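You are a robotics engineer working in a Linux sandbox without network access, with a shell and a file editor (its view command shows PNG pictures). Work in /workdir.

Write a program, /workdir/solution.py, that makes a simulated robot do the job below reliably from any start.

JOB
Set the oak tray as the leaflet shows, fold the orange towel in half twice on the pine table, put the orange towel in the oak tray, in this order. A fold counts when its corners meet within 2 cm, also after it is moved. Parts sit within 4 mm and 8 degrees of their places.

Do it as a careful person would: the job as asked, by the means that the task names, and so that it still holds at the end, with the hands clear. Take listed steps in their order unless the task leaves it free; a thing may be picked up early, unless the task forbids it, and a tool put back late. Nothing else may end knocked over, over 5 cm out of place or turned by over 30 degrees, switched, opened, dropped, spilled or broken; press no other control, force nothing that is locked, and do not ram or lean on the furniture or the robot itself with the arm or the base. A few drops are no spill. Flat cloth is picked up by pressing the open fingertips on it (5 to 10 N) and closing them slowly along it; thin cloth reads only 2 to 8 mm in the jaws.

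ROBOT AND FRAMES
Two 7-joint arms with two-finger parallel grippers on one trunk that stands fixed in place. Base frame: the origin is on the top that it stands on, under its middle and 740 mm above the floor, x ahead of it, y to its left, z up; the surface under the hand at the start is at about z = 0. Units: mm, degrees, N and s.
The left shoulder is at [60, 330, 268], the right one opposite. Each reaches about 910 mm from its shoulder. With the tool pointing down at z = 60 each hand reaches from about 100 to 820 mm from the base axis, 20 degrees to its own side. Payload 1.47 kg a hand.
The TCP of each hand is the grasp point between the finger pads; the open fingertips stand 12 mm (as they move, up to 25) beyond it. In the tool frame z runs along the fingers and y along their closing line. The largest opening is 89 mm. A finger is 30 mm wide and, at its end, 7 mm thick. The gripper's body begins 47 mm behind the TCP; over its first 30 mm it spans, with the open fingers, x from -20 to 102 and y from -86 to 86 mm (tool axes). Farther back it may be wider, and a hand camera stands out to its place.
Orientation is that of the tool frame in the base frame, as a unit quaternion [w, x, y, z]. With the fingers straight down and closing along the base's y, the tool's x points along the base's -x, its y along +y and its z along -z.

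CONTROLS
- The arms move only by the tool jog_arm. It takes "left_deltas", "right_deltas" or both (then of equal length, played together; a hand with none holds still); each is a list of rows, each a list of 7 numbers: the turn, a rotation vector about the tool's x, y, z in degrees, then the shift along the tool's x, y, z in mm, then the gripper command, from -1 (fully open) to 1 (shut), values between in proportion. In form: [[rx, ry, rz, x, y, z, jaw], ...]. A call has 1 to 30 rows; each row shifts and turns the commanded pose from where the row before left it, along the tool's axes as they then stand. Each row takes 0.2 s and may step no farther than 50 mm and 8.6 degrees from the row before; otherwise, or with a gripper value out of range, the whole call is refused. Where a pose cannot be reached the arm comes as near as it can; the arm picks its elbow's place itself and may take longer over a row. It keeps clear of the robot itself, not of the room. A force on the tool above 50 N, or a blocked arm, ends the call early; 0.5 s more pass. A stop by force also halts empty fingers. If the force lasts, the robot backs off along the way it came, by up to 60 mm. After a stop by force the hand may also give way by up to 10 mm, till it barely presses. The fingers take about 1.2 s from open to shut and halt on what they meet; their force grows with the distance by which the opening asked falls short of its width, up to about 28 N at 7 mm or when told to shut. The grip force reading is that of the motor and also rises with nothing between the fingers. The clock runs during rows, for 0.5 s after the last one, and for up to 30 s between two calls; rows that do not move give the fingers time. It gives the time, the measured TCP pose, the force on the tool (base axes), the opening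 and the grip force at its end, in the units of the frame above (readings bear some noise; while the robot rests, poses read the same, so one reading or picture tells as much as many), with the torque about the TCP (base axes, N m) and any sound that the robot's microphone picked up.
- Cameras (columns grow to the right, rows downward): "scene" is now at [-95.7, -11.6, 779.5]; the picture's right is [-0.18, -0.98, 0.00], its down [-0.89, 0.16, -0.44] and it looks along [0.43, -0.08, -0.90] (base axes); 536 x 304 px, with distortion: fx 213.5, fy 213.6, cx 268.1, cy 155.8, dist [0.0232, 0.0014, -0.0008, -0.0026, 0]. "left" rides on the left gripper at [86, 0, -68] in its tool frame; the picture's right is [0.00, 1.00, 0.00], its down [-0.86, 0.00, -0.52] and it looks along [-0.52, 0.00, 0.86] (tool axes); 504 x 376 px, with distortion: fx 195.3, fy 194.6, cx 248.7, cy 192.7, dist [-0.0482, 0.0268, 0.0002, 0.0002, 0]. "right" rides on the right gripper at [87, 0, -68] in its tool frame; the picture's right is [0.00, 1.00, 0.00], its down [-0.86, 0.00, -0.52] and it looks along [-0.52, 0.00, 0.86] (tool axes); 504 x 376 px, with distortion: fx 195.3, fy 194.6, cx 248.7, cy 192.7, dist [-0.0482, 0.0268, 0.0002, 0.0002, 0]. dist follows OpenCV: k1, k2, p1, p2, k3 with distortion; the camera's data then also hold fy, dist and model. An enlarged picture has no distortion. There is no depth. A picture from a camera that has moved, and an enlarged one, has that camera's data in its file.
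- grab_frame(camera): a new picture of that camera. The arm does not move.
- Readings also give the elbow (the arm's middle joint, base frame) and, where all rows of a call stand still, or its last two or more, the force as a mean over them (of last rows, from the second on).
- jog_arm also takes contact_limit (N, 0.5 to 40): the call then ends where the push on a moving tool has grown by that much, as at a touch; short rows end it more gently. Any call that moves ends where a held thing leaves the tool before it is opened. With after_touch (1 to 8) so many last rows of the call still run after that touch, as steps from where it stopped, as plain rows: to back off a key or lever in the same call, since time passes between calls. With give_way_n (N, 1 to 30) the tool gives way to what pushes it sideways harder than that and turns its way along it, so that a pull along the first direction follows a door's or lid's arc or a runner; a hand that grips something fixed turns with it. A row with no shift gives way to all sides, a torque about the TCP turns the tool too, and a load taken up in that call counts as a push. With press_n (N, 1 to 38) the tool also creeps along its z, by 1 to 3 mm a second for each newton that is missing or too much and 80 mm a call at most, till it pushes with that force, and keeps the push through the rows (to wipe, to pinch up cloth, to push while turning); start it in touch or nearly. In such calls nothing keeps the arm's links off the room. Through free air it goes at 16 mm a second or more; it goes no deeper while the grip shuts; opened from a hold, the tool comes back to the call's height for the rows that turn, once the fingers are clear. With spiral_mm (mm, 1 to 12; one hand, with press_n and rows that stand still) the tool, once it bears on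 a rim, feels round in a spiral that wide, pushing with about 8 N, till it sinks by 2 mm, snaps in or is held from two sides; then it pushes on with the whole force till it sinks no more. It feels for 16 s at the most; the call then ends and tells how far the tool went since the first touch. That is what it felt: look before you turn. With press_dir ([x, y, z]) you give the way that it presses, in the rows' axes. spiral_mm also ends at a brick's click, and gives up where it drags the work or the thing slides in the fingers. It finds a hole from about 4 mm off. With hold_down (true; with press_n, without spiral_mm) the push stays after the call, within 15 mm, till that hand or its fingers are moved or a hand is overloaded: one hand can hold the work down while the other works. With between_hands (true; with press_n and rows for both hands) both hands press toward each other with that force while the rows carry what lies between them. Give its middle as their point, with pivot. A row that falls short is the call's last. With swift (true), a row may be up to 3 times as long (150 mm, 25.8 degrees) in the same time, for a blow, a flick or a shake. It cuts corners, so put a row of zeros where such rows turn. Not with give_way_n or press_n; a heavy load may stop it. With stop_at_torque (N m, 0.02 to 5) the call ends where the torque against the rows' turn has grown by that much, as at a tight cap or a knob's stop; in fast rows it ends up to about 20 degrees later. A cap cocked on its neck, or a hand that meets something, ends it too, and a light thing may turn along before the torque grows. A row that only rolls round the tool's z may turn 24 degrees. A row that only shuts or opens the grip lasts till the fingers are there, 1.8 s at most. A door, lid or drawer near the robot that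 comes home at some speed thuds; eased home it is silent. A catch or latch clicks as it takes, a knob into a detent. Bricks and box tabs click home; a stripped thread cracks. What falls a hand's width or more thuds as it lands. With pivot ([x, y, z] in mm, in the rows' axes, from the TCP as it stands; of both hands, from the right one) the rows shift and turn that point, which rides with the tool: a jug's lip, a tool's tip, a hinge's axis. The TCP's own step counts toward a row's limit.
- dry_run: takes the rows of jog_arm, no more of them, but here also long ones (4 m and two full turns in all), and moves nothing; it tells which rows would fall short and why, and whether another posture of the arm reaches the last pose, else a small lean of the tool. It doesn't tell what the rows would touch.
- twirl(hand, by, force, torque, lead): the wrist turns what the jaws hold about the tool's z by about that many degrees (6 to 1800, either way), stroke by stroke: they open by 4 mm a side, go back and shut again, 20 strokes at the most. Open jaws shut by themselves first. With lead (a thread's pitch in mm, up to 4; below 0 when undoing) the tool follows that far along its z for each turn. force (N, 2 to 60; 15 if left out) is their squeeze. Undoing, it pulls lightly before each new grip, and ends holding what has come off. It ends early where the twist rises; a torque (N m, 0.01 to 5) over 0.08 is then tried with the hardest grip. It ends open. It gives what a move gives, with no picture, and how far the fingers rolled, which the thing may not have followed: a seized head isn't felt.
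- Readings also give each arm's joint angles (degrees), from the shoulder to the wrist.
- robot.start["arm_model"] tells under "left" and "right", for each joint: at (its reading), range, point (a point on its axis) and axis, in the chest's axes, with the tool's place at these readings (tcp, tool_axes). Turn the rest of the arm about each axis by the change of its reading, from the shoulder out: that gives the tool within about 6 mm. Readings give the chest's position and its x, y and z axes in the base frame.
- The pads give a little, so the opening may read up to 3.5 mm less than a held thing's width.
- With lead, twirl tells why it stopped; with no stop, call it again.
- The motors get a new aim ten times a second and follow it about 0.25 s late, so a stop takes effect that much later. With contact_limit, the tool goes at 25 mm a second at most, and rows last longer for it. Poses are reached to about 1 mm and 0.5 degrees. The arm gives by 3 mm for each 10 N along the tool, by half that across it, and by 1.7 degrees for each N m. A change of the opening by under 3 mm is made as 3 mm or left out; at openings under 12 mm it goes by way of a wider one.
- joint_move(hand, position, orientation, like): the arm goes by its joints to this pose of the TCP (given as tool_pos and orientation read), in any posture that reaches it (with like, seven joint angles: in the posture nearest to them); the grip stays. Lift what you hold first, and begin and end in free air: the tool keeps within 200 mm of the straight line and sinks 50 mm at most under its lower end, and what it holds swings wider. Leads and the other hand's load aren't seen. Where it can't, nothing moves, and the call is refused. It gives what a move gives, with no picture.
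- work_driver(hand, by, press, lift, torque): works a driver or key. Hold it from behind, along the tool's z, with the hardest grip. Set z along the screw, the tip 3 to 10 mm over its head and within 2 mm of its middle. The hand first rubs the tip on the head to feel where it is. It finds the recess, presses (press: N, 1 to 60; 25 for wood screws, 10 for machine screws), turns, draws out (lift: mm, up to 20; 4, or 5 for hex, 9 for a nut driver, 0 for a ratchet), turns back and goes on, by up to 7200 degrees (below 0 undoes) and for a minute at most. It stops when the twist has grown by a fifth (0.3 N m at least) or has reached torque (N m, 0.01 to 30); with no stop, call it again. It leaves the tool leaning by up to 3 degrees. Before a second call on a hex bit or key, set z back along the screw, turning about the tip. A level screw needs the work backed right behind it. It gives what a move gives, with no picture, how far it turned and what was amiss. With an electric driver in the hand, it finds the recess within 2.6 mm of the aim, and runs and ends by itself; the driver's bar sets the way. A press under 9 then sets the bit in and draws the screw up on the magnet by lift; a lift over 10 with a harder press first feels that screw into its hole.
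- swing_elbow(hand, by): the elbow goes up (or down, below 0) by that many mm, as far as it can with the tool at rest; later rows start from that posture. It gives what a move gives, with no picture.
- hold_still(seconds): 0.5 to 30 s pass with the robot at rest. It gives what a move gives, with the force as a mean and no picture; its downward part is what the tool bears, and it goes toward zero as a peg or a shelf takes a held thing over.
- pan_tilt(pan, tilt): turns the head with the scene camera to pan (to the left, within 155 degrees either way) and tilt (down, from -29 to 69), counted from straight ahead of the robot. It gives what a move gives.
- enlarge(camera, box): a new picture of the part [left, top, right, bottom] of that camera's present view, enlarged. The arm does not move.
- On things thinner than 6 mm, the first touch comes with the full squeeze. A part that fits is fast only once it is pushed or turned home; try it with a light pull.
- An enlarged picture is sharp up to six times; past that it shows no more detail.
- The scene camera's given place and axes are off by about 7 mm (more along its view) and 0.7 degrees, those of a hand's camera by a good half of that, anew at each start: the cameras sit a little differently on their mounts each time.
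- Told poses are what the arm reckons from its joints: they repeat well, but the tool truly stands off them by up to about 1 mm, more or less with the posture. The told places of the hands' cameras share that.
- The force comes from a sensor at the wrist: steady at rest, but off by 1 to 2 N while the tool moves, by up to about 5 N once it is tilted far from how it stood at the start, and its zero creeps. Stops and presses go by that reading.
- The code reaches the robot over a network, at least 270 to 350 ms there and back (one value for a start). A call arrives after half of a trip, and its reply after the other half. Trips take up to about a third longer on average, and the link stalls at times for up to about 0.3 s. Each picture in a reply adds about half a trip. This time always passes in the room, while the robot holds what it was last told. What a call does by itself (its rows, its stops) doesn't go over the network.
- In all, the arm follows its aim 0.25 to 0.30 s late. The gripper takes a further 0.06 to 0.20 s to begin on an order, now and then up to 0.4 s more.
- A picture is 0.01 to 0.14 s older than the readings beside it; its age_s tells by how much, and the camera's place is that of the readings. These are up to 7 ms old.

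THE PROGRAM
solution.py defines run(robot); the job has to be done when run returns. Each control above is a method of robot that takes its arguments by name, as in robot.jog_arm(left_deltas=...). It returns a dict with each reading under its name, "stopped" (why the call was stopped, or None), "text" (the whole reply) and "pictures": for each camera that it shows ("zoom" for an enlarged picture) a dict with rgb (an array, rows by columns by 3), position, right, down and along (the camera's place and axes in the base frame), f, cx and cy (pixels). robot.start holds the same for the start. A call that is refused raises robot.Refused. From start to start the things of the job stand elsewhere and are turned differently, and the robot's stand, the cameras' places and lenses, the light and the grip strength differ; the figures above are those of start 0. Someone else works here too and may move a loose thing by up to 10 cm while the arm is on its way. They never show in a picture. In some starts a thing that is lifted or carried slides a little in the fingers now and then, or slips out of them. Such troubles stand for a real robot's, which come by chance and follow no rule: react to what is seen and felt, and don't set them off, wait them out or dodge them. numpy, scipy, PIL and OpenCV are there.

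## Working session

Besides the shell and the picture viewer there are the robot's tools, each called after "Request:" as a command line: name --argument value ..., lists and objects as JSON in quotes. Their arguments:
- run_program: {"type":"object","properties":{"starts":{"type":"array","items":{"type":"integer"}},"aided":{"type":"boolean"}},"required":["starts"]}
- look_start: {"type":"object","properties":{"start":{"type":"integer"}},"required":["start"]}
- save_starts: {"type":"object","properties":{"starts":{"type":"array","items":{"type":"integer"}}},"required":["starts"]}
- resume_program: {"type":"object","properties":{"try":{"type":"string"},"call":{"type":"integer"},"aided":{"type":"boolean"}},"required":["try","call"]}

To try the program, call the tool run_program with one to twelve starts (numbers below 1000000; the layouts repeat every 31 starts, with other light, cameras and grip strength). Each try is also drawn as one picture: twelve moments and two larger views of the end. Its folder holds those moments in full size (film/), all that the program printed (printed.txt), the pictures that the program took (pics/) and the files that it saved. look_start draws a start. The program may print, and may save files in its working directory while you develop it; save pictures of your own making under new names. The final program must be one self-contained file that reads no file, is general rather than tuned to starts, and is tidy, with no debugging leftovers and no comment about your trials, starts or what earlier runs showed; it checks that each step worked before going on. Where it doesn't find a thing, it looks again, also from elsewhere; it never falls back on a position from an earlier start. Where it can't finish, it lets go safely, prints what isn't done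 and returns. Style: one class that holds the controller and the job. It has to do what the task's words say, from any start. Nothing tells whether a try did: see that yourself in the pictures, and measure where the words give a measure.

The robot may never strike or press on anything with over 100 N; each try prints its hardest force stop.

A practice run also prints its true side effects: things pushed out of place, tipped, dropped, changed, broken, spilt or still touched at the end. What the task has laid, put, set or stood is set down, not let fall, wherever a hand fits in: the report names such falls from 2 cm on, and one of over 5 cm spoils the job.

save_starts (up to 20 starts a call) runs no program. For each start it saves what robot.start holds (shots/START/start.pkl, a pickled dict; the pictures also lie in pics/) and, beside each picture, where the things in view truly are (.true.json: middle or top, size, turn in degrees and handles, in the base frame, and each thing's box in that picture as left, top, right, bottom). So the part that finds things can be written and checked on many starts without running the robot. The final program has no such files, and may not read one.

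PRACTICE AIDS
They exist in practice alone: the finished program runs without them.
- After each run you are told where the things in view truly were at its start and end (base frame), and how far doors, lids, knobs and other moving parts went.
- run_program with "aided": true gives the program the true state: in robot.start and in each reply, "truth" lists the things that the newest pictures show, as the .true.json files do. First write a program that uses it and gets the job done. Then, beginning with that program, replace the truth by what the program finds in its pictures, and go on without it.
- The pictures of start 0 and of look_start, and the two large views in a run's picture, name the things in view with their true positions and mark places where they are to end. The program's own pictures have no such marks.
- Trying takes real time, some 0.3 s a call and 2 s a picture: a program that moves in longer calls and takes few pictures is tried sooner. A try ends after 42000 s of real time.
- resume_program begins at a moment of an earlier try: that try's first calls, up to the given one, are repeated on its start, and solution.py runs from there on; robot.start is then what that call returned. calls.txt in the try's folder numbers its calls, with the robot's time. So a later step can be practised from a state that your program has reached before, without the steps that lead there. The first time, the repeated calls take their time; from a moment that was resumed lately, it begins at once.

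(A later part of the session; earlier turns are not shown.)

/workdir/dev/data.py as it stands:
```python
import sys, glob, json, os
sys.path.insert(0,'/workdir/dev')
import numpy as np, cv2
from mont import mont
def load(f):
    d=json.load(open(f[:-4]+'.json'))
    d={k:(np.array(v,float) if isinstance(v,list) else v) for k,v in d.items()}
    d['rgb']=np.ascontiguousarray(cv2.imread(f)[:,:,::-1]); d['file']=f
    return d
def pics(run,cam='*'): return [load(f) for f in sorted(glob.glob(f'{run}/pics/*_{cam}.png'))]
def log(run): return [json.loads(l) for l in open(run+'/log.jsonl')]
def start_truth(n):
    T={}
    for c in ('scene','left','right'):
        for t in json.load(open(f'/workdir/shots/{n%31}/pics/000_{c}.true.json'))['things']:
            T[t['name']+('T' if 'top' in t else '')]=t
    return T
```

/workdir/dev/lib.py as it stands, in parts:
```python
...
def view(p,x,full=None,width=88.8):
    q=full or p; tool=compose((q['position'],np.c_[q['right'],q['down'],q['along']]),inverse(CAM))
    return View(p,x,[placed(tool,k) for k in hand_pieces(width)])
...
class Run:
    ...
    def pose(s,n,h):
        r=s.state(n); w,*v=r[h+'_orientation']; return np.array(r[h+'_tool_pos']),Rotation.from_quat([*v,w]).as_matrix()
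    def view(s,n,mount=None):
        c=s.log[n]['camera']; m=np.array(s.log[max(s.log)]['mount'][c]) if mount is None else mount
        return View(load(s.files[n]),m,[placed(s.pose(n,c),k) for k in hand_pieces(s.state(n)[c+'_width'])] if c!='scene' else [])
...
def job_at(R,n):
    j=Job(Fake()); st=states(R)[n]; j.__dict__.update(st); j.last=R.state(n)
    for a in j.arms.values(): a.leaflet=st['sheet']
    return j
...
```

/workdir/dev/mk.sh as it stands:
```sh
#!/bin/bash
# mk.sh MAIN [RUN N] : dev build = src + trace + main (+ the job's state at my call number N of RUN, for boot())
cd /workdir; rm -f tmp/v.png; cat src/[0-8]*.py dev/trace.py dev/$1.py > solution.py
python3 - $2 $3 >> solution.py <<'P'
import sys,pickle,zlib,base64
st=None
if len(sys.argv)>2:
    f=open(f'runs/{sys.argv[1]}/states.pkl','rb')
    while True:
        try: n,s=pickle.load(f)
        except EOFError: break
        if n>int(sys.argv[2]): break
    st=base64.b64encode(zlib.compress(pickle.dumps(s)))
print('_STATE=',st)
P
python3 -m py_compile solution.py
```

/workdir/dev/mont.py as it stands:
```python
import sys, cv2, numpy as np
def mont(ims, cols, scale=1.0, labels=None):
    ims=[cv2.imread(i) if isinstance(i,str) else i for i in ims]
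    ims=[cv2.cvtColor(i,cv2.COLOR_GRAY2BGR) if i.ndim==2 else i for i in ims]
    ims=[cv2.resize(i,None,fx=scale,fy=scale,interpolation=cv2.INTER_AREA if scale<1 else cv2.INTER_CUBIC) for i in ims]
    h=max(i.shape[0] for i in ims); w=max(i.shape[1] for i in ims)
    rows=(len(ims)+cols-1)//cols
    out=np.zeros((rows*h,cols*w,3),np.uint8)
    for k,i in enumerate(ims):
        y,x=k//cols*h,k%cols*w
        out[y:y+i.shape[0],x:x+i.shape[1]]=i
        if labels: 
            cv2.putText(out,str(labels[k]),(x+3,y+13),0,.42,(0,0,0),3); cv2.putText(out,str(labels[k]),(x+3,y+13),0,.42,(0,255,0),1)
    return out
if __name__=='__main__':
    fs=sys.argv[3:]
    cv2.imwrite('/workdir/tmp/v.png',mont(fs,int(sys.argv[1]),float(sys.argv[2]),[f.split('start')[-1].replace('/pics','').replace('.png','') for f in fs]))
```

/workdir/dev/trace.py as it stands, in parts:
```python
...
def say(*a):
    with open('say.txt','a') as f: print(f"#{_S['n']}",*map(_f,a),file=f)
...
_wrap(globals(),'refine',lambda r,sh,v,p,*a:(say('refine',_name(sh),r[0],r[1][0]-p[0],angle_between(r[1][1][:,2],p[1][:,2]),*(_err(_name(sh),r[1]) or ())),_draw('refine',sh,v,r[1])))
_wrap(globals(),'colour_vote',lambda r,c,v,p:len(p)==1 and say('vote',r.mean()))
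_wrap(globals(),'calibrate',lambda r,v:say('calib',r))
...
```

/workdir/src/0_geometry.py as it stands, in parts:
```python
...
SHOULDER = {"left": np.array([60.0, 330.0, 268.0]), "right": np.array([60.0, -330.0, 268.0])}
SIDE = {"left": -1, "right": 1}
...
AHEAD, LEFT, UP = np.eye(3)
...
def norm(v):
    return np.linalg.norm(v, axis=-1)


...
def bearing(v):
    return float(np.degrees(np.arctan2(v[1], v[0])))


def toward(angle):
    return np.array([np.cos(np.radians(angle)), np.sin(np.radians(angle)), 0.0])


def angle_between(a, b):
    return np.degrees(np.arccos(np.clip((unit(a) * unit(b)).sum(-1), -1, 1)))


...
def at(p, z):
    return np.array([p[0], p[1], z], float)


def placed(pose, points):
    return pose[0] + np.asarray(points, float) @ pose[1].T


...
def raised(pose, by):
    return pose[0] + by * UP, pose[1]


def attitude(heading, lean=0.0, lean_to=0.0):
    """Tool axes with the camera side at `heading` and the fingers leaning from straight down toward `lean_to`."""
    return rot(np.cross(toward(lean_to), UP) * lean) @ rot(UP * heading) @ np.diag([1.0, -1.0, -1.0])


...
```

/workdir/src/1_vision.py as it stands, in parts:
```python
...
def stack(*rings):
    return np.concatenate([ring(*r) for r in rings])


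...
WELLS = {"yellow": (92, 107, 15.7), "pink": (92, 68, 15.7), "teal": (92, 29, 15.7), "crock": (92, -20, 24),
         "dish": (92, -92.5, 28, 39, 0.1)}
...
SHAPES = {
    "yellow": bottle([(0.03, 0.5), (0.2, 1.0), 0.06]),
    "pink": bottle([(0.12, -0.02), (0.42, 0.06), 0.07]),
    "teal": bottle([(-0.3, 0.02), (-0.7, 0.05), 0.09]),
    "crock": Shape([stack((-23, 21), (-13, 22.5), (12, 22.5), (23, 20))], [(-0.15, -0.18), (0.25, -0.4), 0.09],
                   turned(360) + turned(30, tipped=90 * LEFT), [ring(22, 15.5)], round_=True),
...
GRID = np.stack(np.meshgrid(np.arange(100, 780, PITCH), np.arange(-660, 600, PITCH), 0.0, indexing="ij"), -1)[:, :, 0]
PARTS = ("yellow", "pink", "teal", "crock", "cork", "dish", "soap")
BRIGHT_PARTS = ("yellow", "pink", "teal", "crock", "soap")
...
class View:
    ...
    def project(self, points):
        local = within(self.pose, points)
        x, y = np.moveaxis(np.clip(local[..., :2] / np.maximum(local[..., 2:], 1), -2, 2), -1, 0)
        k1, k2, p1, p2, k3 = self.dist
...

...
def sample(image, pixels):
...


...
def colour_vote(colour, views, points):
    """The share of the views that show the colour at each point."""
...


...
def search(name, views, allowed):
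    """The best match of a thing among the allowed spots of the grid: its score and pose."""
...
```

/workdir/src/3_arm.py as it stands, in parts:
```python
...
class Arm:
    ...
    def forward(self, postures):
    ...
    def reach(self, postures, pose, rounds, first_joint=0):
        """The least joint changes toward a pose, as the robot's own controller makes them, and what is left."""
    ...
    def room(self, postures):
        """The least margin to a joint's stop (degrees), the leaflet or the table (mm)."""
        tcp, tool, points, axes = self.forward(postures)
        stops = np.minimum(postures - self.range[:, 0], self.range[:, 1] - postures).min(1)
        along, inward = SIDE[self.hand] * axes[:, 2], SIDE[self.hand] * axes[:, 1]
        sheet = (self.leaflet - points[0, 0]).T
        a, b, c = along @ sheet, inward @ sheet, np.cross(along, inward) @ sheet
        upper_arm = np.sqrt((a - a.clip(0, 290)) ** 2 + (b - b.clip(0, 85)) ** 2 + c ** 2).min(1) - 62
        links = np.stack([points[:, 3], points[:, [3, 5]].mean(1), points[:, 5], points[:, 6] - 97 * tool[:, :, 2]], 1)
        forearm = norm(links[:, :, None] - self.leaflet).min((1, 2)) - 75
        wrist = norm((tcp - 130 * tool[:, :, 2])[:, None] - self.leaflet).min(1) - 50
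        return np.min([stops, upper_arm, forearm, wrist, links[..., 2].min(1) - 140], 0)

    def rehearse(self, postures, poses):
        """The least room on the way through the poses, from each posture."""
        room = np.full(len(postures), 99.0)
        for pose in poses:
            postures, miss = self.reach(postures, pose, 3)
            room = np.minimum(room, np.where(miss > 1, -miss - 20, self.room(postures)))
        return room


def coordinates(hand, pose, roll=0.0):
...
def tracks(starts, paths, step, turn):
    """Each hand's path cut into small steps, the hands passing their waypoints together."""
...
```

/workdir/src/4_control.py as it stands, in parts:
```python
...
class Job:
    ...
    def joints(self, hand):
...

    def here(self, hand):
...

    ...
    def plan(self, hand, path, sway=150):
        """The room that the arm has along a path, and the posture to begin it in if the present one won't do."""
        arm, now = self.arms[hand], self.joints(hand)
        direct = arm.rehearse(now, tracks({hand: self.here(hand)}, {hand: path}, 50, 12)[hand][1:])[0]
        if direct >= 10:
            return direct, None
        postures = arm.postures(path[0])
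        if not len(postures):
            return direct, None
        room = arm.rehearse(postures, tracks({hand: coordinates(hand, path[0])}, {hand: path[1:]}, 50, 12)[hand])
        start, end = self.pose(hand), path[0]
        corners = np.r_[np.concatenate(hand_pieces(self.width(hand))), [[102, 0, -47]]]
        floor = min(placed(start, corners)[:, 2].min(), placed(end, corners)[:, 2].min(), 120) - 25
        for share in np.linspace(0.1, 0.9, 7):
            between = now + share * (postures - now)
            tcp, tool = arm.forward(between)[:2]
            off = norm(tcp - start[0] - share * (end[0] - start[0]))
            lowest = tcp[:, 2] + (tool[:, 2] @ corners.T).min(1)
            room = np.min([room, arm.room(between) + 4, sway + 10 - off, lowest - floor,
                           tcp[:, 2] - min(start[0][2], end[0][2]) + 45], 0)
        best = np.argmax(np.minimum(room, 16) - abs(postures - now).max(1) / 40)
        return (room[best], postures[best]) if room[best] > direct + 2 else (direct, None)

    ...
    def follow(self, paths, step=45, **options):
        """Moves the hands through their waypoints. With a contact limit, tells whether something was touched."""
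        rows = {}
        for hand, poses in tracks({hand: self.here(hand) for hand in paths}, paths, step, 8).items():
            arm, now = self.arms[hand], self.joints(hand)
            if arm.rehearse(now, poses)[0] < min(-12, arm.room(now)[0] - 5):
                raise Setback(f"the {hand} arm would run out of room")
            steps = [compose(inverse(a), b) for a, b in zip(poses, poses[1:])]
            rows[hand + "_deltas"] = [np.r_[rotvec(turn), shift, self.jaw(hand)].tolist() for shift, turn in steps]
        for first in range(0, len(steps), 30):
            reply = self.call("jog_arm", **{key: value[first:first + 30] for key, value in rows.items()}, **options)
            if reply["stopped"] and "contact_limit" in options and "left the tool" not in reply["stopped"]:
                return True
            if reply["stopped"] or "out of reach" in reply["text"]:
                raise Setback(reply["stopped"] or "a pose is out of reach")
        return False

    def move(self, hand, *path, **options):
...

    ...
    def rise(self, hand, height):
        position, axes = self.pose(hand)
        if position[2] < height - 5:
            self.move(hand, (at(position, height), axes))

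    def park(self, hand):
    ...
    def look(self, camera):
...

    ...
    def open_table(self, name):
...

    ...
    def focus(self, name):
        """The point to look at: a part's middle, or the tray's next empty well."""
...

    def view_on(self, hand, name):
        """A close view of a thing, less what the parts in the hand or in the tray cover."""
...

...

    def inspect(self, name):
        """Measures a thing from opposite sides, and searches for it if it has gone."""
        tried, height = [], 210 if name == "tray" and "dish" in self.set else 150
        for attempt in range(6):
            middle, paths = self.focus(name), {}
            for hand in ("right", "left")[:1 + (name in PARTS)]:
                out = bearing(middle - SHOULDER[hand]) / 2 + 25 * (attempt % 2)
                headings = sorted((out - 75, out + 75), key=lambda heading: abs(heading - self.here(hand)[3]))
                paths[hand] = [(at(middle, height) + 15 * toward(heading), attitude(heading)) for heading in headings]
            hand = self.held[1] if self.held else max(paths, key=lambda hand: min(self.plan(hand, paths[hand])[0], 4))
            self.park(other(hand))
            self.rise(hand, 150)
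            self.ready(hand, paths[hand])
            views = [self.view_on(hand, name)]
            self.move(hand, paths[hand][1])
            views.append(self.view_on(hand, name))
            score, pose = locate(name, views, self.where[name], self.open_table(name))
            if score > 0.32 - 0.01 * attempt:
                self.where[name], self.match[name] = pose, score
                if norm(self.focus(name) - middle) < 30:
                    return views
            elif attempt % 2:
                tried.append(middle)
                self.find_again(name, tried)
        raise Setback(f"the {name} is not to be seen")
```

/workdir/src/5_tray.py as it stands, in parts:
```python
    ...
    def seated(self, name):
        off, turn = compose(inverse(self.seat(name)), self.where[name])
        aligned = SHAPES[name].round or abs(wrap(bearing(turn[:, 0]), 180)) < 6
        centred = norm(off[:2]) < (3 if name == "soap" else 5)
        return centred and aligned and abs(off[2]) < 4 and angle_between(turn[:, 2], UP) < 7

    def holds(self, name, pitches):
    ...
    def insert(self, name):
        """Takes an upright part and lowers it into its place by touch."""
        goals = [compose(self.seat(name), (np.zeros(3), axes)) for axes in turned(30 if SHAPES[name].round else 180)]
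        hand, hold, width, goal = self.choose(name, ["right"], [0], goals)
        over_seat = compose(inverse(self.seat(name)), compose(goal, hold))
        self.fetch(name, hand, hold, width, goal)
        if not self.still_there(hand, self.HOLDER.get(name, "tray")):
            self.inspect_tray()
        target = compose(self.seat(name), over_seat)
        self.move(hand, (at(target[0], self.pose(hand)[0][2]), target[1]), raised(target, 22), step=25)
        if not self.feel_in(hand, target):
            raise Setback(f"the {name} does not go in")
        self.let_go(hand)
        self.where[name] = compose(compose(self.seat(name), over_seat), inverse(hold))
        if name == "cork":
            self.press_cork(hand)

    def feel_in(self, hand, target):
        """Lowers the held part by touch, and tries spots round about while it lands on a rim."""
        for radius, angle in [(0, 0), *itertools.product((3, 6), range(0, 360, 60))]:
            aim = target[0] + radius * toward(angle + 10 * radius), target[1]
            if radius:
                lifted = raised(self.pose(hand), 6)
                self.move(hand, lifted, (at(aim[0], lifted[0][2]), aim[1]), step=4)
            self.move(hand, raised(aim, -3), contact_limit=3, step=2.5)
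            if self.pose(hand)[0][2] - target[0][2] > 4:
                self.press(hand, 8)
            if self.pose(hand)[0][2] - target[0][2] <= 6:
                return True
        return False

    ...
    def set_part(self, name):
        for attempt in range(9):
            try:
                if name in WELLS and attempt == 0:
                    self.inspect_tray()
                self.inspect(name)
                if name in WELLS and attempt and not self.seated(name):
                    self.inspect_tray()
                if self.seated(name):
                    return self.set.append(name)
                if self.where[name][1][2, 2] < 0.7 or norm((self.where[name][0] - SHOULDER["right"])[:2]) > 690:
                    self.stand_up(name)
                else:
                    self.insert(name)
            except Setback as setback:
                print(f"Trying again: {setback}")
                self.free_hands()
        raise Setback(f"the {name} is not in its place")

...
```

```bash
cd /workdir; for s in 3 6 12 19; do echo "== $s"; tail -12 runs/038_start$s/say.txt | grep '^#' | cut -c1-170; done; grep -n "#8[0-9]\|#9[0-2]" runs/038_start19/say.txt | cut -c1-170; python3 - <<'P'
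import sys; sys.path.insert(0,'dev')
from lib import *
for d,ns in (('038_start3',(224,225,226,227)),('038_start6',(42,43,44,45,46,47)),('038_start12',(112,113,114,115,116))):
    R=Run(d)
    for n in ns:
        j=job_at(R,n); print(d,n,R.log[n]['call'],j.pose('right')[0],j.joints('right')[0],j.arms['right'].room(j.joints('right')))
P
```

```text
== 3
#213 refine dish .77 [-.04,.36,.00] .00 err [-.20,-.10,.70] .04 0
#215 refine dish .73 [.37,.53,.00] .00 err [.20,.10,.70] -.06 0
#217 grip [r,54,27.5]
#219 refine tray .59 ([602,-250,-.60] y179 t0) err [1.8,.40] .52 0
#221 touch r [513.7, -155.4, 43.2] [.30,-.30,-.30]
#227 search dish .70 ([513,-155,18.2] y178 t0) err [-.70,-.80,.20] -.41 0
#227 seated dish True ([-.10,-.28,.19] y-0 t0)
#227 seated dish True ([-.10,-.28,.19] y-0 t0)
#227 SETBACK the right arm would run out of room
#227 SETBACK the right arm would run out of room
#227 SETBACK the right arm would run out of room
#227 DEV STOP
== 6
#45 touch r [502.5, 40.6, 49.6] [2.4,-.30,1.4]
#46 SETBACK the right arm would run out of room
#47 SETBACK the right arm would run out of room
#47 CRASH (hand, (position - 45 * axes[:, 2], axes), (at(position - 45 * axes[:, 2], 160), axes), step=25)
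== 12
#108 choose teal right ([449,41,33] y-2 t155) 28.9 ([503,40,48] y-0 t115)
#110 refine teal .63 [.10,-.18,.00] .04 err [.20,.00,1.9]  90
#112 refine teal .57 [.85,-.56,.00] .62 err [1.0,-.40,1.9]  90
#114 grip [r,28.8,27.6]
#115 SETBACK the right arm would run out of room
#116 TIGHT right -37 ([443,40,150] y0 t115)
#116 SETBACK the right arm has no room for that
#116 TIGHT right -.19 ([483,40,150] y0 t115)
#120 touch r [483.1, 40.6, 48.1] [-.20,.10,.10]
#121 SETBACK the right arm would run out of room
#122 SETBACK the right arm would run out of room
#122 DEV STOP
== 19
#106 SETBACK the fingers met something on the way to the pink
#112 search pink .64 ([440,160,37] y-45 t0) err [.10,.40,1.1]  0
#112 seated pink False ([207,64,-4.9] y-136 t0)
#116 search tray .52 ([578,-135,.32] y91 t0) err [.50,-.90] -.05 0
#116 tray ([578,-136,.00] y91 t0) err [.80,-1.5] .04 0
#116 seated pink False ([206,64,-4.9] y-136 t0)
#116 choose pink right ([440,160,60] y6 t180) 28.9 ([508,-45,65] y22 t180)
#118 refine pink .76 [-.02,-.03,.00] .00 err [.10,.40,1.1]  0
#120 refine pink .77 [.13,-.04,.00] .00 err [.20,.40,1.1]  0
#121 touch r [440.2, 161.7, 69.9] [-.60,.00,2.2]
#121 SETBACK the fingers met something on the way to the pink
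#121 DEV STOP
36:#82 search pink .64 ([440,160,37] y-45 t0) err [-.00,.30,1.3]  0
37:#82 seated pink False ([206,64,-4.7] y-136 t0)
38:#86 search tray .51 ([577,-135,.52] y91 t0) err [.40,-1.0] -.05 0
39:#86 tray ([578,-136,-.00] y91 t0) err [.90,-1.6] .08 0
40:#86 seated pink False ([206,64,-4.7] y-136 t0)
41:#86 choose pink right ([440,160,60] y18 t180) 29.0 ([508,-45,65] y34 t180)
42:#88 refine pink .76 [.37,-.00,.00] .00 err [.40,.30,1.3]  0
43:#90 refine pink .76 [.39,.18,.00] .00 err [.40,.50,1.3]  0
44:#91 touch r [440.5, 160.9, 69.8] [.00,-.20,.10]
45:#91 SETBACK the fingers met something on the way to the pink
038_start3 224 jog_arm [ 513.8 -140.1  149.8] [131.2 -53.4 -90.6 114.4 -56.1  75.6 -24.7] [27.4]
038_start3 225 enlarge [ 513.8 -140.1  149.8] [131.2 -53.4 -90.6 114.4 -56.1  75.6 -24.7] [27.4]
038_start3 226 jog_arm [ 519.9 -168.9  150. ] [ 132.   -25.4 -106.8  118.8  -29.4   57.   104.9] [27.4]
038_start3 227 enlarge [ 519.9 -168.9  150. ] [ 132.   -25.4 -106.8  118.8  -29.4   57.   104.9] [27.4]
038_start6 42 jog_arm [436.3 103.6  33.8] [36.8 48.6  8.3 78.1 11.2 72.3 38.2] [35.9]
038_start6 43 jog_arm [502.8  40.3  98.1] [  92.8   32.5  -43.5  123.3 -101.    32.9  153.2] [21.8]
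038_start6 44 jog_arm [502.8  39.8  71.8] [  91.9   37.   -42.4  121.9 -102.3   32.   157.6] [16.5]
038_start6 45 jog_arm [502.5  40.6  49.6] [  90.5   40.5  -40.5  120.6 -103.3   32.3  161.1] [7.3]
038_start6 46 jog_arm [502.6  40.6  49.6] [  90.5   40.6  -40.5  120.5 -103.3   32.3  161. ] [7.2]
038_start6 47 jog_arm [502.5  40.7  49.6] [  90.5   40.6  -40.5  120.5 -103.3   32.3  161. ] [7.2]
038_start12 112 enlarge [470.5  40.1  78.7] [ 47.1  42.5 -15.7  81.4  24.9  80.   25.8] [32.9]
038_start12 113 jog_arm [449.1  41.1  33.1] [ 48.5  43.3 -14.4  88.   26.1  72.6  24.7] [32.6]
038_start12 114 jog_arm [448.7  41.4  32.9] [ 48.7  42.9 -14.5  88.8  26.1  71.8  25.1] [33.3]
038_start12 115 jog_arm [503.8  40.  137.1] [117.8  54.9 -78.4 125.5 -76.3   3.4 142.4] [0.4]
038_start12 116 jog_arm [503.9  39.8 149.1] [118.4  51.9 -79.  126.  -75.5   4.9 139.2] [1.9]
```

```bash
cd /workdir && cat > tmp/t9.py <<'P'
import sys; sys.path.insert(0,'dev')
from lib import *
def terms(self,postures):
    tcp, tool, points, axes = self.forward(postures)
    stops = np.minimum(postures - self.range[:, 0], self.range[:, 1] - postures).min(1)
    along, inward = SIDE[self.hand] * axes[:, 2], SIDE[self.hand] * axes[:, 1]
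    sheet = (self.leaflet - points[0, 0]).T
    a, b, c = along @ sheet, inward @ sheet, np.cross(along, inward) @ sheet
    upper_arm = np.sqrt((a - a.clip(0, 290)) ** 2 + (b - b.clip(0, 85)) ** 2 + c ** 2).min(1) - 62
    links = np.stack([points[:, 3], points[:, [3, 5]].mean(1), points[:, 5], points[:, 6] - 97 * tool[:, :, 2]], 1)
    forearm = norm(links[:, :, None] - self.leaflet).min((1, 2)) - 75
    wrist = norm((tcp - 130 * tool[:, :, 2])[:, None] - self.leaflet).min(1) - 50
    return np.array([stops, upper_arm, forearm, wrist, links[..., 2].min(1) - 140])[:,0].round()
def show(j,h,path,k=2):
    q=j.joints(h); a=j.arms[h]
    for i,p in enumerate(tracks({h:j.here(h)},{h:path},45,8)[h]):
        q,m=a.reach(q,p,3)
        if i%k==0: print(p[0].round(),q[0].round(),m.round(1),terms(a,q))
if __name__=='__main__':
    j=job_at(Run('038_start6'),46); p,a=j.pose('right'); show(j,'right',[(p-45*a[:,2],a),(at(p-45*a[:,2],160),a)],1)
    j=job_at(Run('038_start3'),227); m=j.focus('soap'); out=bearing(m-SHOULDER['right'])/2
    show(j,'right',[(at(m,150)+15*toward(h),attitude(h)) for h in (out-75,)],1)
P
python3 tmp/t9.py; ls runs/038_start19/o0[89]*; python3 dev/mont.py 2 0.8 runs/038_start19/o088* runs/038_start19/o090*; python3 - <<'P'
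import json
for l in open('/workdir/runs/038_start19/log.jsonl'):
    r=json.loads(l)
    if r['n'] in (87,89,91,92,93,104,106,107): print(r['n'],r['right_tool_pos'],r['right_force'],r['right_joint angles'],r['right_width'],r['stopped'])
P
```

```text
[503.  41.  50.] [  91.   41.  -41.  121. -103.   32.  161.] [0.] [ 14.  75.   7. 102.  13.]
[482.  41.  59.] [  94.   37.  -41.  124. -102.   34.  160.] [0.] [15. 82. -7. 86. 22.]
[462.  41.  68.] [  97.   34.  -41.  127. -100.   36.  158.] [0.] [ 17.  87. -16.  72.  31.]
[462.  41.  99.] [ 98.  28. -43. 129. -98.  37. 153.] [0.] [22. 94.  2. 90. 62.]
[462.  41. 129.] [100.  23. -45. 130. -97.  39. 147.] [0.] [ 28.  99.   9. 102.  92.]
[462.  41. 160.] [101.  17. -46. 131. -95.  41. 141.] [0.] [ 34. 103.  24. 116. 123.]
[ 520. -169.  150.] [ 132.  -25. -107.  119.  -29.   57.  105.] [0.] [ 43.  27. 215. 310. 257.]
[ 487. -189.  150.] [116. -19. -94. 128. -23.  53. 101.] [0.1] [ 50.  27. 196. 280. 257.]
[ 453. -209.  150.] [ 92. -17. -73. 136. -21.  52. 100.] [1.] [ 45.  27. 181. 251. 257.]
[ 420. -229.  150.] [ 80. -26. -62. 142. -28.  54. 105.] [0.4] [ 39.  27. 175. 223. 257.]
[ 386. -249.  150.] [ 71. -34. -55. 149. -33.  57. 108.] [0.1] [ 32.  27. 170. 196. 257.]
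[ 353. -269.  150.] [ 63. -43. -50. 155. -36.  61. 110.] [0.] [ 26.  27. 154. 165. 257.]
[ 320. -289.  150.] [ 56. -52. -46. 161. -38.  67. 110.] [0.] [ 20.  27. 135. 136. 257.]
runs/038_start19/o082_search_pink.jpg
runs/038_start19/o086_search_tray.jpg
runs/038_start19/o088_refine_pink.jpg
runs/038_start19/o090_refine_pink.jpg
runs/038_start19/o097_search_pink.jpg
87 [441.0, 160.4, 160.2] [-0.7, -0.3, -0.1] [46.8, 33.1, 7.1, 82.6, -4.1, 64.6, 37.1] 45.2 None
89 [440.5, 160.4, 110.3] [-0.1, -0.3, 0.1] [46.9, 35.9, 6.9, 86.6, -5.0, 57.7, 37.0] 45.2 None
91 [440.5, 160.9, 69.8] [0.0, -0.2, 0.1] [47.1, 39.3, 6.6, 88.0, -5.6, 53.0, 37.4] 45.2 stopped in row 2 (right hand): the force on the tool changed by as much as was asked; the commanded pose now lies on the row's line, as far along as the tool got
92 [440.5, 161.0, 69.9] [0.0, -0.4, 0.1] [47.0, 39.3, 6.7, 88.1, -5.5, 52.9, 37.4] 45.2 None
93 [440.0, 159.8, 159.8] [-0.7, -0.3, -0.3] [46.7, 32.7, 7.4, 83.4, -4.6, 64.1, 36.8] 45.2 None
104 [440.6, 160.4, 109.8] [-0.1, -0.2, 0.2] [40.6, 36.5, 14.9, 86.8, -10.2, 57.7, 41.5] 44.8 None
106 [440.3, 161.2, 69.7] [-0.5, -0.2, 1.0] [41.6, 39.9, 13.8, 88.0, -11.7, 53.3, 42.6] 44.8 stopped in row 2 (right hand): the force on the tool changed by as much as was asked; the commanded pose now lies on the row's line, as far along as the tool got
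107 [440.3, 161.2, 69.7] [-0.1, 0.0, 0.8] [41.6, 39.9, 13.8, 88.2, -11.7, 53.2, 42.6] 44.8 None
```

View /workdir/tmp/v.png

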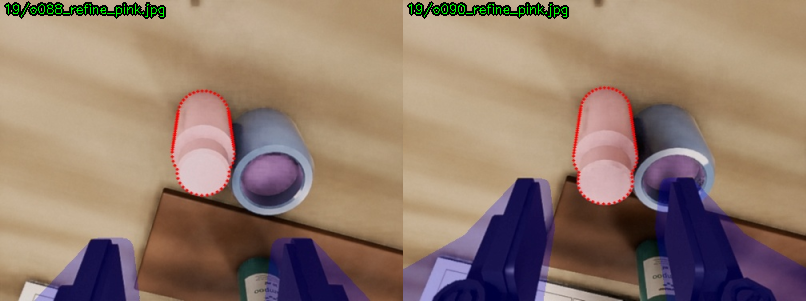

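```bash
cd /workdir && for s in 5 9 11; do echo "== $s"; awk -F'[# ]' '$2>24 && $2<(('$s'==11)?75:100)' runs/038_start$s/say.txt | grep -v "search tray\|seated\|refine tray" | cut -c1-110 | sed 's/touch r//' | head -34; done; grep calib runs/038_start{5,9,11,23}/say.txt | cut -c10-
```

```text
== 5
#32 tray ([569,-145,.00] y89 t0) err [-.10,-.70] -.28 0
#36 search yellow .78 ([340,48,45] y0 t0) err [.40,.60,.70]  0
#36 choose yellow right ([340,48,68] y45 t180) 29.0 ([464,-50,65] y44 t180)
#38 refine yellow .61 [.11,-.04,.00] .00 err [.60,.50,.70]  0
#40 refine yellow .70 [-.73,-.16,.00] .00 err [-.30,.40,.70]  0
#42 grip [r,28.8,27.6]
#46  [464.6, -50.5, 81.5] [-.10,-.30,-.10]
#47  [464.8, -49.7, 72.8] [-1.8,-2.1,8.1]
#49  [466.1, -49.2, 72.7] [-.40,-.40,.70]
#50  [466.2, -49.0, 72.7] [-3.8,-2.4,8.8]
#52  [464.3, -47.4, 72.7] [.00,-.20,.90]
#53  [464.6, -47.3, 72.7] [-1.3,-1.4,6.1]
#55  [460.9, -48.2, 72.6] [.30,.30,.70]
#56  [461.5, -48.3, 72.5] [-1.4,-.10,7.2]
#58  [460.8, -52.6, 72.3] [.00,.60,.70]
#59  [462.0, -52.0, 72.3] [-1.7,-.20,7.1]
#61  [463.2, -53.2, 72.4] [-.40,1.2,.00]
#62  [463.3, -53.1, 72.4] [-3.4,-.10,8.0]
#64  [466.1, -52.4, 72.5] [-.80,.50,.50]
#65  [466.2, -52.1, 72.5] [-3.2,-1.1,6.6]
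#67  [467.0, -45.1, 72.5] [-.30,-.20,.90]
#68  [467.6, -45.0, 72.3] [-2.5,-1.6,6.6]
#70  [460.7, -45.4, 72.4] [.70,.40,.90]
#71  [461.1, -45.4, 72.4] [-2.0,-1.3,6.7]
#73  [458.0, -49.8, 72.1] [.00,.70,.90]
#74  [458.5, -49.5, 72.0] [-1.5,-.20,7.4]
#76  [460.0, -56.2, 72.2] [-1.2,.70,.40]
#77  [460.0, -55.9, 72.2] [-4.4,-1.6,8.4]
#79  [467.0, -55.7, 72.4] [-.60,1.0,.80]
#80  [467.0, -55.5, 72.4] [-3.1,-.90,6.8]
#82  [470.2, -50.9, 72.5] [-.30,.70,.50]
#83  [470.2, -50.8, 72.5] [-3.8,-1.7,8.8]
#83 SETBACK the yellow does not go in
#87  [500.5, 40.5, 66.3] [-.10,.90,1.1]
== 9
#32 tray ([573,-241,.00] y175 t0) err [1.2,.70] -.23 0
#36 search yellow .75 ([344,-65,45] y0 t0) err [-1.2,-.20,1.1]  0
#36 choose yellow right ([344,-65,68] y-15 t180) 29.0 ([472,-339,65] y-20 t180)
#39 refine yellow .66 [.11,.03,.00] .00 err [-1.0,-.20,1.1]  0
#41 refine yellow .64 [.24,-.28,.00] .00 err [-.90,-.50,1.1]  0
#43 grip [r,28.8,27.9]
#47  [471.4, -338.8, 74.1] [-.10,-.20,.40]
#48  [472.9, -338.8, 74.1] [-2.2,-.30,7.6]
#50  [473.5, -338.4, 74.4] [-.30,-.50,.30]
#51  [473.6, -338.5, 74.4] [-3.6,-.30,7.3]
#53  [472.3, -335.9, 74.0] [.00,-.80,.60]
#54  [473.0, -336.3, 74.1] [-2.2,-.90,8.3]
#56  [467.9, -337.5, 74.0] [.30,.10,.60]
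#57  [469.5, -337.5, 73.9] [-1.9,1.2,7.8]
#59  [468.3, -341.3, 74.1] [-.40,.90,.30]
#60  [469.4, -341.4, 74.0] [-.90,-.40,7.2]
#62  [471.1, -341.9, 73.9] [-.50,.00,.10]
#63  [471.2, -342.0, 73.9] [-3.6,.10,7.2]
#65  [474.4, -341.0, 74.2] [-.30,-.10,.40]
#66  [474.5, -341.1, 74.2] [-3.5,-.10,7.2]
#68  [474.6, -334.3, 73.8] [-.40,-.90,.40]
#69  [474.7, -334.3, 73.8] [-3.6,-.50,7.3]
#71  [468.8, -333.9, 73.6] [1.1,-.60,.80]
#72  [469.8, -333.8, 73.7] [-1.7,.30,8.0]
#74  [464.7, -339.6, 73.8] [.00,.20,.50]
#75  [466.2, -339.6, 73.7] [-1.9,1.1,7.9]
#77  [467.3, -344.7, 73.6] [-.10,.80,.50]
#78  [467.8, -344.8, 73.6] [-3.6,.40,7.3]
#80  [474.8, -344.6, 74.0] [-1.0,-.10,.10]
#81  [474.8, -344.6, 74.0] [-4.0,.00,7.3]
#83  [477.7, -339.5, 73.9] [-.30,-1.0,.10]
#84  [477.8, -339.6, 73.9] [-3.7,-.70,7.0]
#84 SETBACK the yellow does not go in
#88  [480.6, -20.4, 68.0] [.00,-.20,.70]
== 11
#32 tray ([563,-190,.00] y91 t0) err [.10,-2.6] -.05 0
#36 search yellow .60 ([417,1.1,37] y0 t0) err [.40,-.90,1.2]  0
#36 choose yellow right ([417,1.1,60] y15 t180) 29.0 ([455,-99,65] y16 t180)
#38 refine yellow .50 [.38,-.07,.00] .00 err [.80,-.90,1.2]  0
#40 refine yellow .59 [.12,.41,.00] .00 err [.60,-.40,1.2]  0
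#42 grip [r,28.8,28.2]
#46  [454.8, -100.0, 65.7] [.00,.00,.80]
#52 search yellow .47 ([456,-100,49] y1 t0) err [-.50,.40,7.1]  0
#56 tray ([563,-190,.00] y91 t0) err [.00,-2.6] -.05 0
#56 choose yellow right ([456,-100,72] y16 t180) 29.0 ([454,-99,65] y16 t180)
#58 refine yellow .45 [.48,-.08,.00] .00 err [.00,.30,7.1]  0
#60 refine yellow .46 [-.44,-.23,.00] .00 err [-.90,.20,7.1]  0
#62 grip [r,28.8,27.7]
#66  [454.7, -99.2, 71.0] [-.10,-.10,.90]
#67  [455.2, -99.5, 71.0] [-1.0,-1.4,7.9]
#69  [456.0, -98.3, 71.0] [-.70,-.10,.20]
#70  [455.7, -98.1, 71.0] [-3.2,-1.8,6.9]
#72  [455.0, -96.9, 71.3] [.10,-.30,.60]
#73  [455.8, -96.6, 71.2] [-2.0,-2.5,8.2]
start5/say.txt:#24 calib [-.92,.67,-6.4,-.19,-.07,.21]
start5/say.txt:#24 calib [2.7,2.1,5.6,-.21,-.02,-.29]
start9/say.txt:#24 calib [-3.8,-.47,2.6,-.33,-.22,-.15]
start9/say.txt:#24 calib [-2.2,7.0,.87,.20,-.25,-.08]
start11/say.txt:#24 calib [1.5,-.84,-7.6,.03,.02,.00]
start11/say.txt:#24 calib [-.34,.31,7.6,-.19,-.43,-.44]
start23/say.txt:#24 calib [2.5,-1.5,1.7,-.50,-.20,.32]
start23/say.txt:#24 calib [.45,.07,-6.2,-.09,-.07,-.08]
```

```bash
cd /workdir && cat > dev/ed.py <<'P'
def sub(f,a,b):
    s=open(f).read(); assert s.count(a)==1,(f,a,s.count(a)); open(f,'w').write(s.replace(a,b))
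P
python3 - <<'P'
import sys; sys.path.insert(0,'dev')
from ed import sub
f='src/3_arm.py'
sub(f,'''        """The least margin to a joint's stop (degrees), the leaflet or the table (mm)."""
        tcp, tool, points, axes = self.forward(postures)
        stops = np.minimum(postures - self.range[:, 0], self.range[:, 1] - postures).min(1)
''','''        """The least margin to the leaflet or the table."""
        tcp, tool, points, axes = self.forward(postures)
''')
sub(f,'np.min([stops, upper_arm,','np.min([upper_arm,')
sub(f,'''    def rehearse(self, postures, poses):
        """The least room on the way through the poses, from each posture."""
        room = np.full(len(postures), 99.0)
        for pose in poses:
            postures, miss = self.reach(postures, pose, 3)
            room = np.minimum(room, np.where(miss > 1, -miss - 20, self.room(postures)))
        return room
''','''    def rehearse(self, postures, poses):
        """The least room, and the least margin to a joint's stop, on the way through the poses from each posture."""
        margins = []
        for pose in poses:
            postures, miss = self.reach(postures, pose, 3)
            stops = np.minimum(postures - self.range[:, 0], self.range[:, 1] - postures).min(1)
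            margins.append([self.room(postures), np.where(miss > 3, -miss - 20, stops)])
        return np.min(margins, 0)
''')
f='src/4_control.py'
sub(f,'{hand: path}, 50, 12)[hand][1:])[0]','{hand: path}, 50, 12)[hand][1:]).min()')
sub(f,'{hand: path[1:]}, 50, 12)[hand])','{hand: path[1:]}, 50, 12)[hand]).min(0)')
sub(f,'if arm.rehearse(now, poses)[0] < min(-12,','if arm.rehearse(now, poses)[0, 0] < min(-12,')
sub(f,'''            views = [self.view_on(hand, name)]
            self.move(hand, paths[hand][1])
            views.append(self.view_on(hand, name))
''','''            views, wide = [self.view_on(hand, name)], [self.look(hand)]
            self.move(hand, paths[hand][1])
            views.append(self.view_on(hand, name))
            self.keep_track(wide + [self.look(hand)], name)
''')
sub(f,'''    def inspect(self, name):
''','''    def keep_track(self, views, but):
        """Follows loose parts that someone has moved, so that the hands keep clear of them."""
        for name in set(BRIGHT_PARTS) - {but, *self.set, self.held and self.held[0]}:
            points = placed(self.where[name], 0.7 * SHAPES[name].points)[None]
            in_sight = [view for view in views if sample(view.clear, view.project(points)).all()]
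            if in_sight and colour_vote(SHAPES[name].colour, in_sight, points).mean() < 0.1:
                score, pose = search(name, views, self.open_table(name) & (norm(GRID - at(points[0, 0], 0)) < 125))
                if score > 0.25:
                    self.where[name] = pose

    def inspect(self, name):
''')
f='src/5_tray.py'
sub(f,'''        position, axes = self.pose(hand)
        if position[2] < 140:
            self.move(hand, (position - 45 * axes[:, 2], axes), (at(position - 45 * axes[:, 2], 160), axes), step=25)
''','''        self.rise(hand, 160)
''')
sub('src/4_control.py','self.move(hand, (at(position, height), axes))','self.move(hand, (at(position, height), axes), step=30)')
sub(f,'''        return centred and aligned and abs(off[2]) < 4 and angle_between(turn[:, 2], UP) < 7
''','''        down = abs(off[2]) < (4 if name in ("crock", "cork", "dish") else 10)
        return centred and aligned and down and angle_between(turn[:, 2], UP) < 7
''')
sub(f,'if not self.feel_in(hand, target):','if not self.feel_in(hand, target, 9.5 if name in WELLS and SHAPES[name].round else 6):')
sub(f,'def feel_in(self, hand, target):','def feel_in(self, hand, target, slack):')
sub(f,'target[0][2] <= 6:','target[0][2] < slack:')
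sub(f,'lifted = raised(self.pose(hand), 6)','lifted = raised(self.pose(hand), 15)')
sub(f,'aim[1]), step=4)','aim[1]), step=8)')
sub(f,'''        for attempt in range(9):
            try:
''','''        for attempt in range(9):
            try:
                for neighbour in set(PARTS) - {name, *self.set} if attempt == 4 else ():
                    if norm(self.where[neighbour][0] - self.where[name][0]) < 160:
                        self.inspect(neighbour)
''')
sub('dev/trace.py',"say('vote',r.mean())","r.mean()<.2 and say('vote',r.mean(),p.mean(1)[0])")
P
dev/mk.sh m_tray
```

```text
(no output)
```

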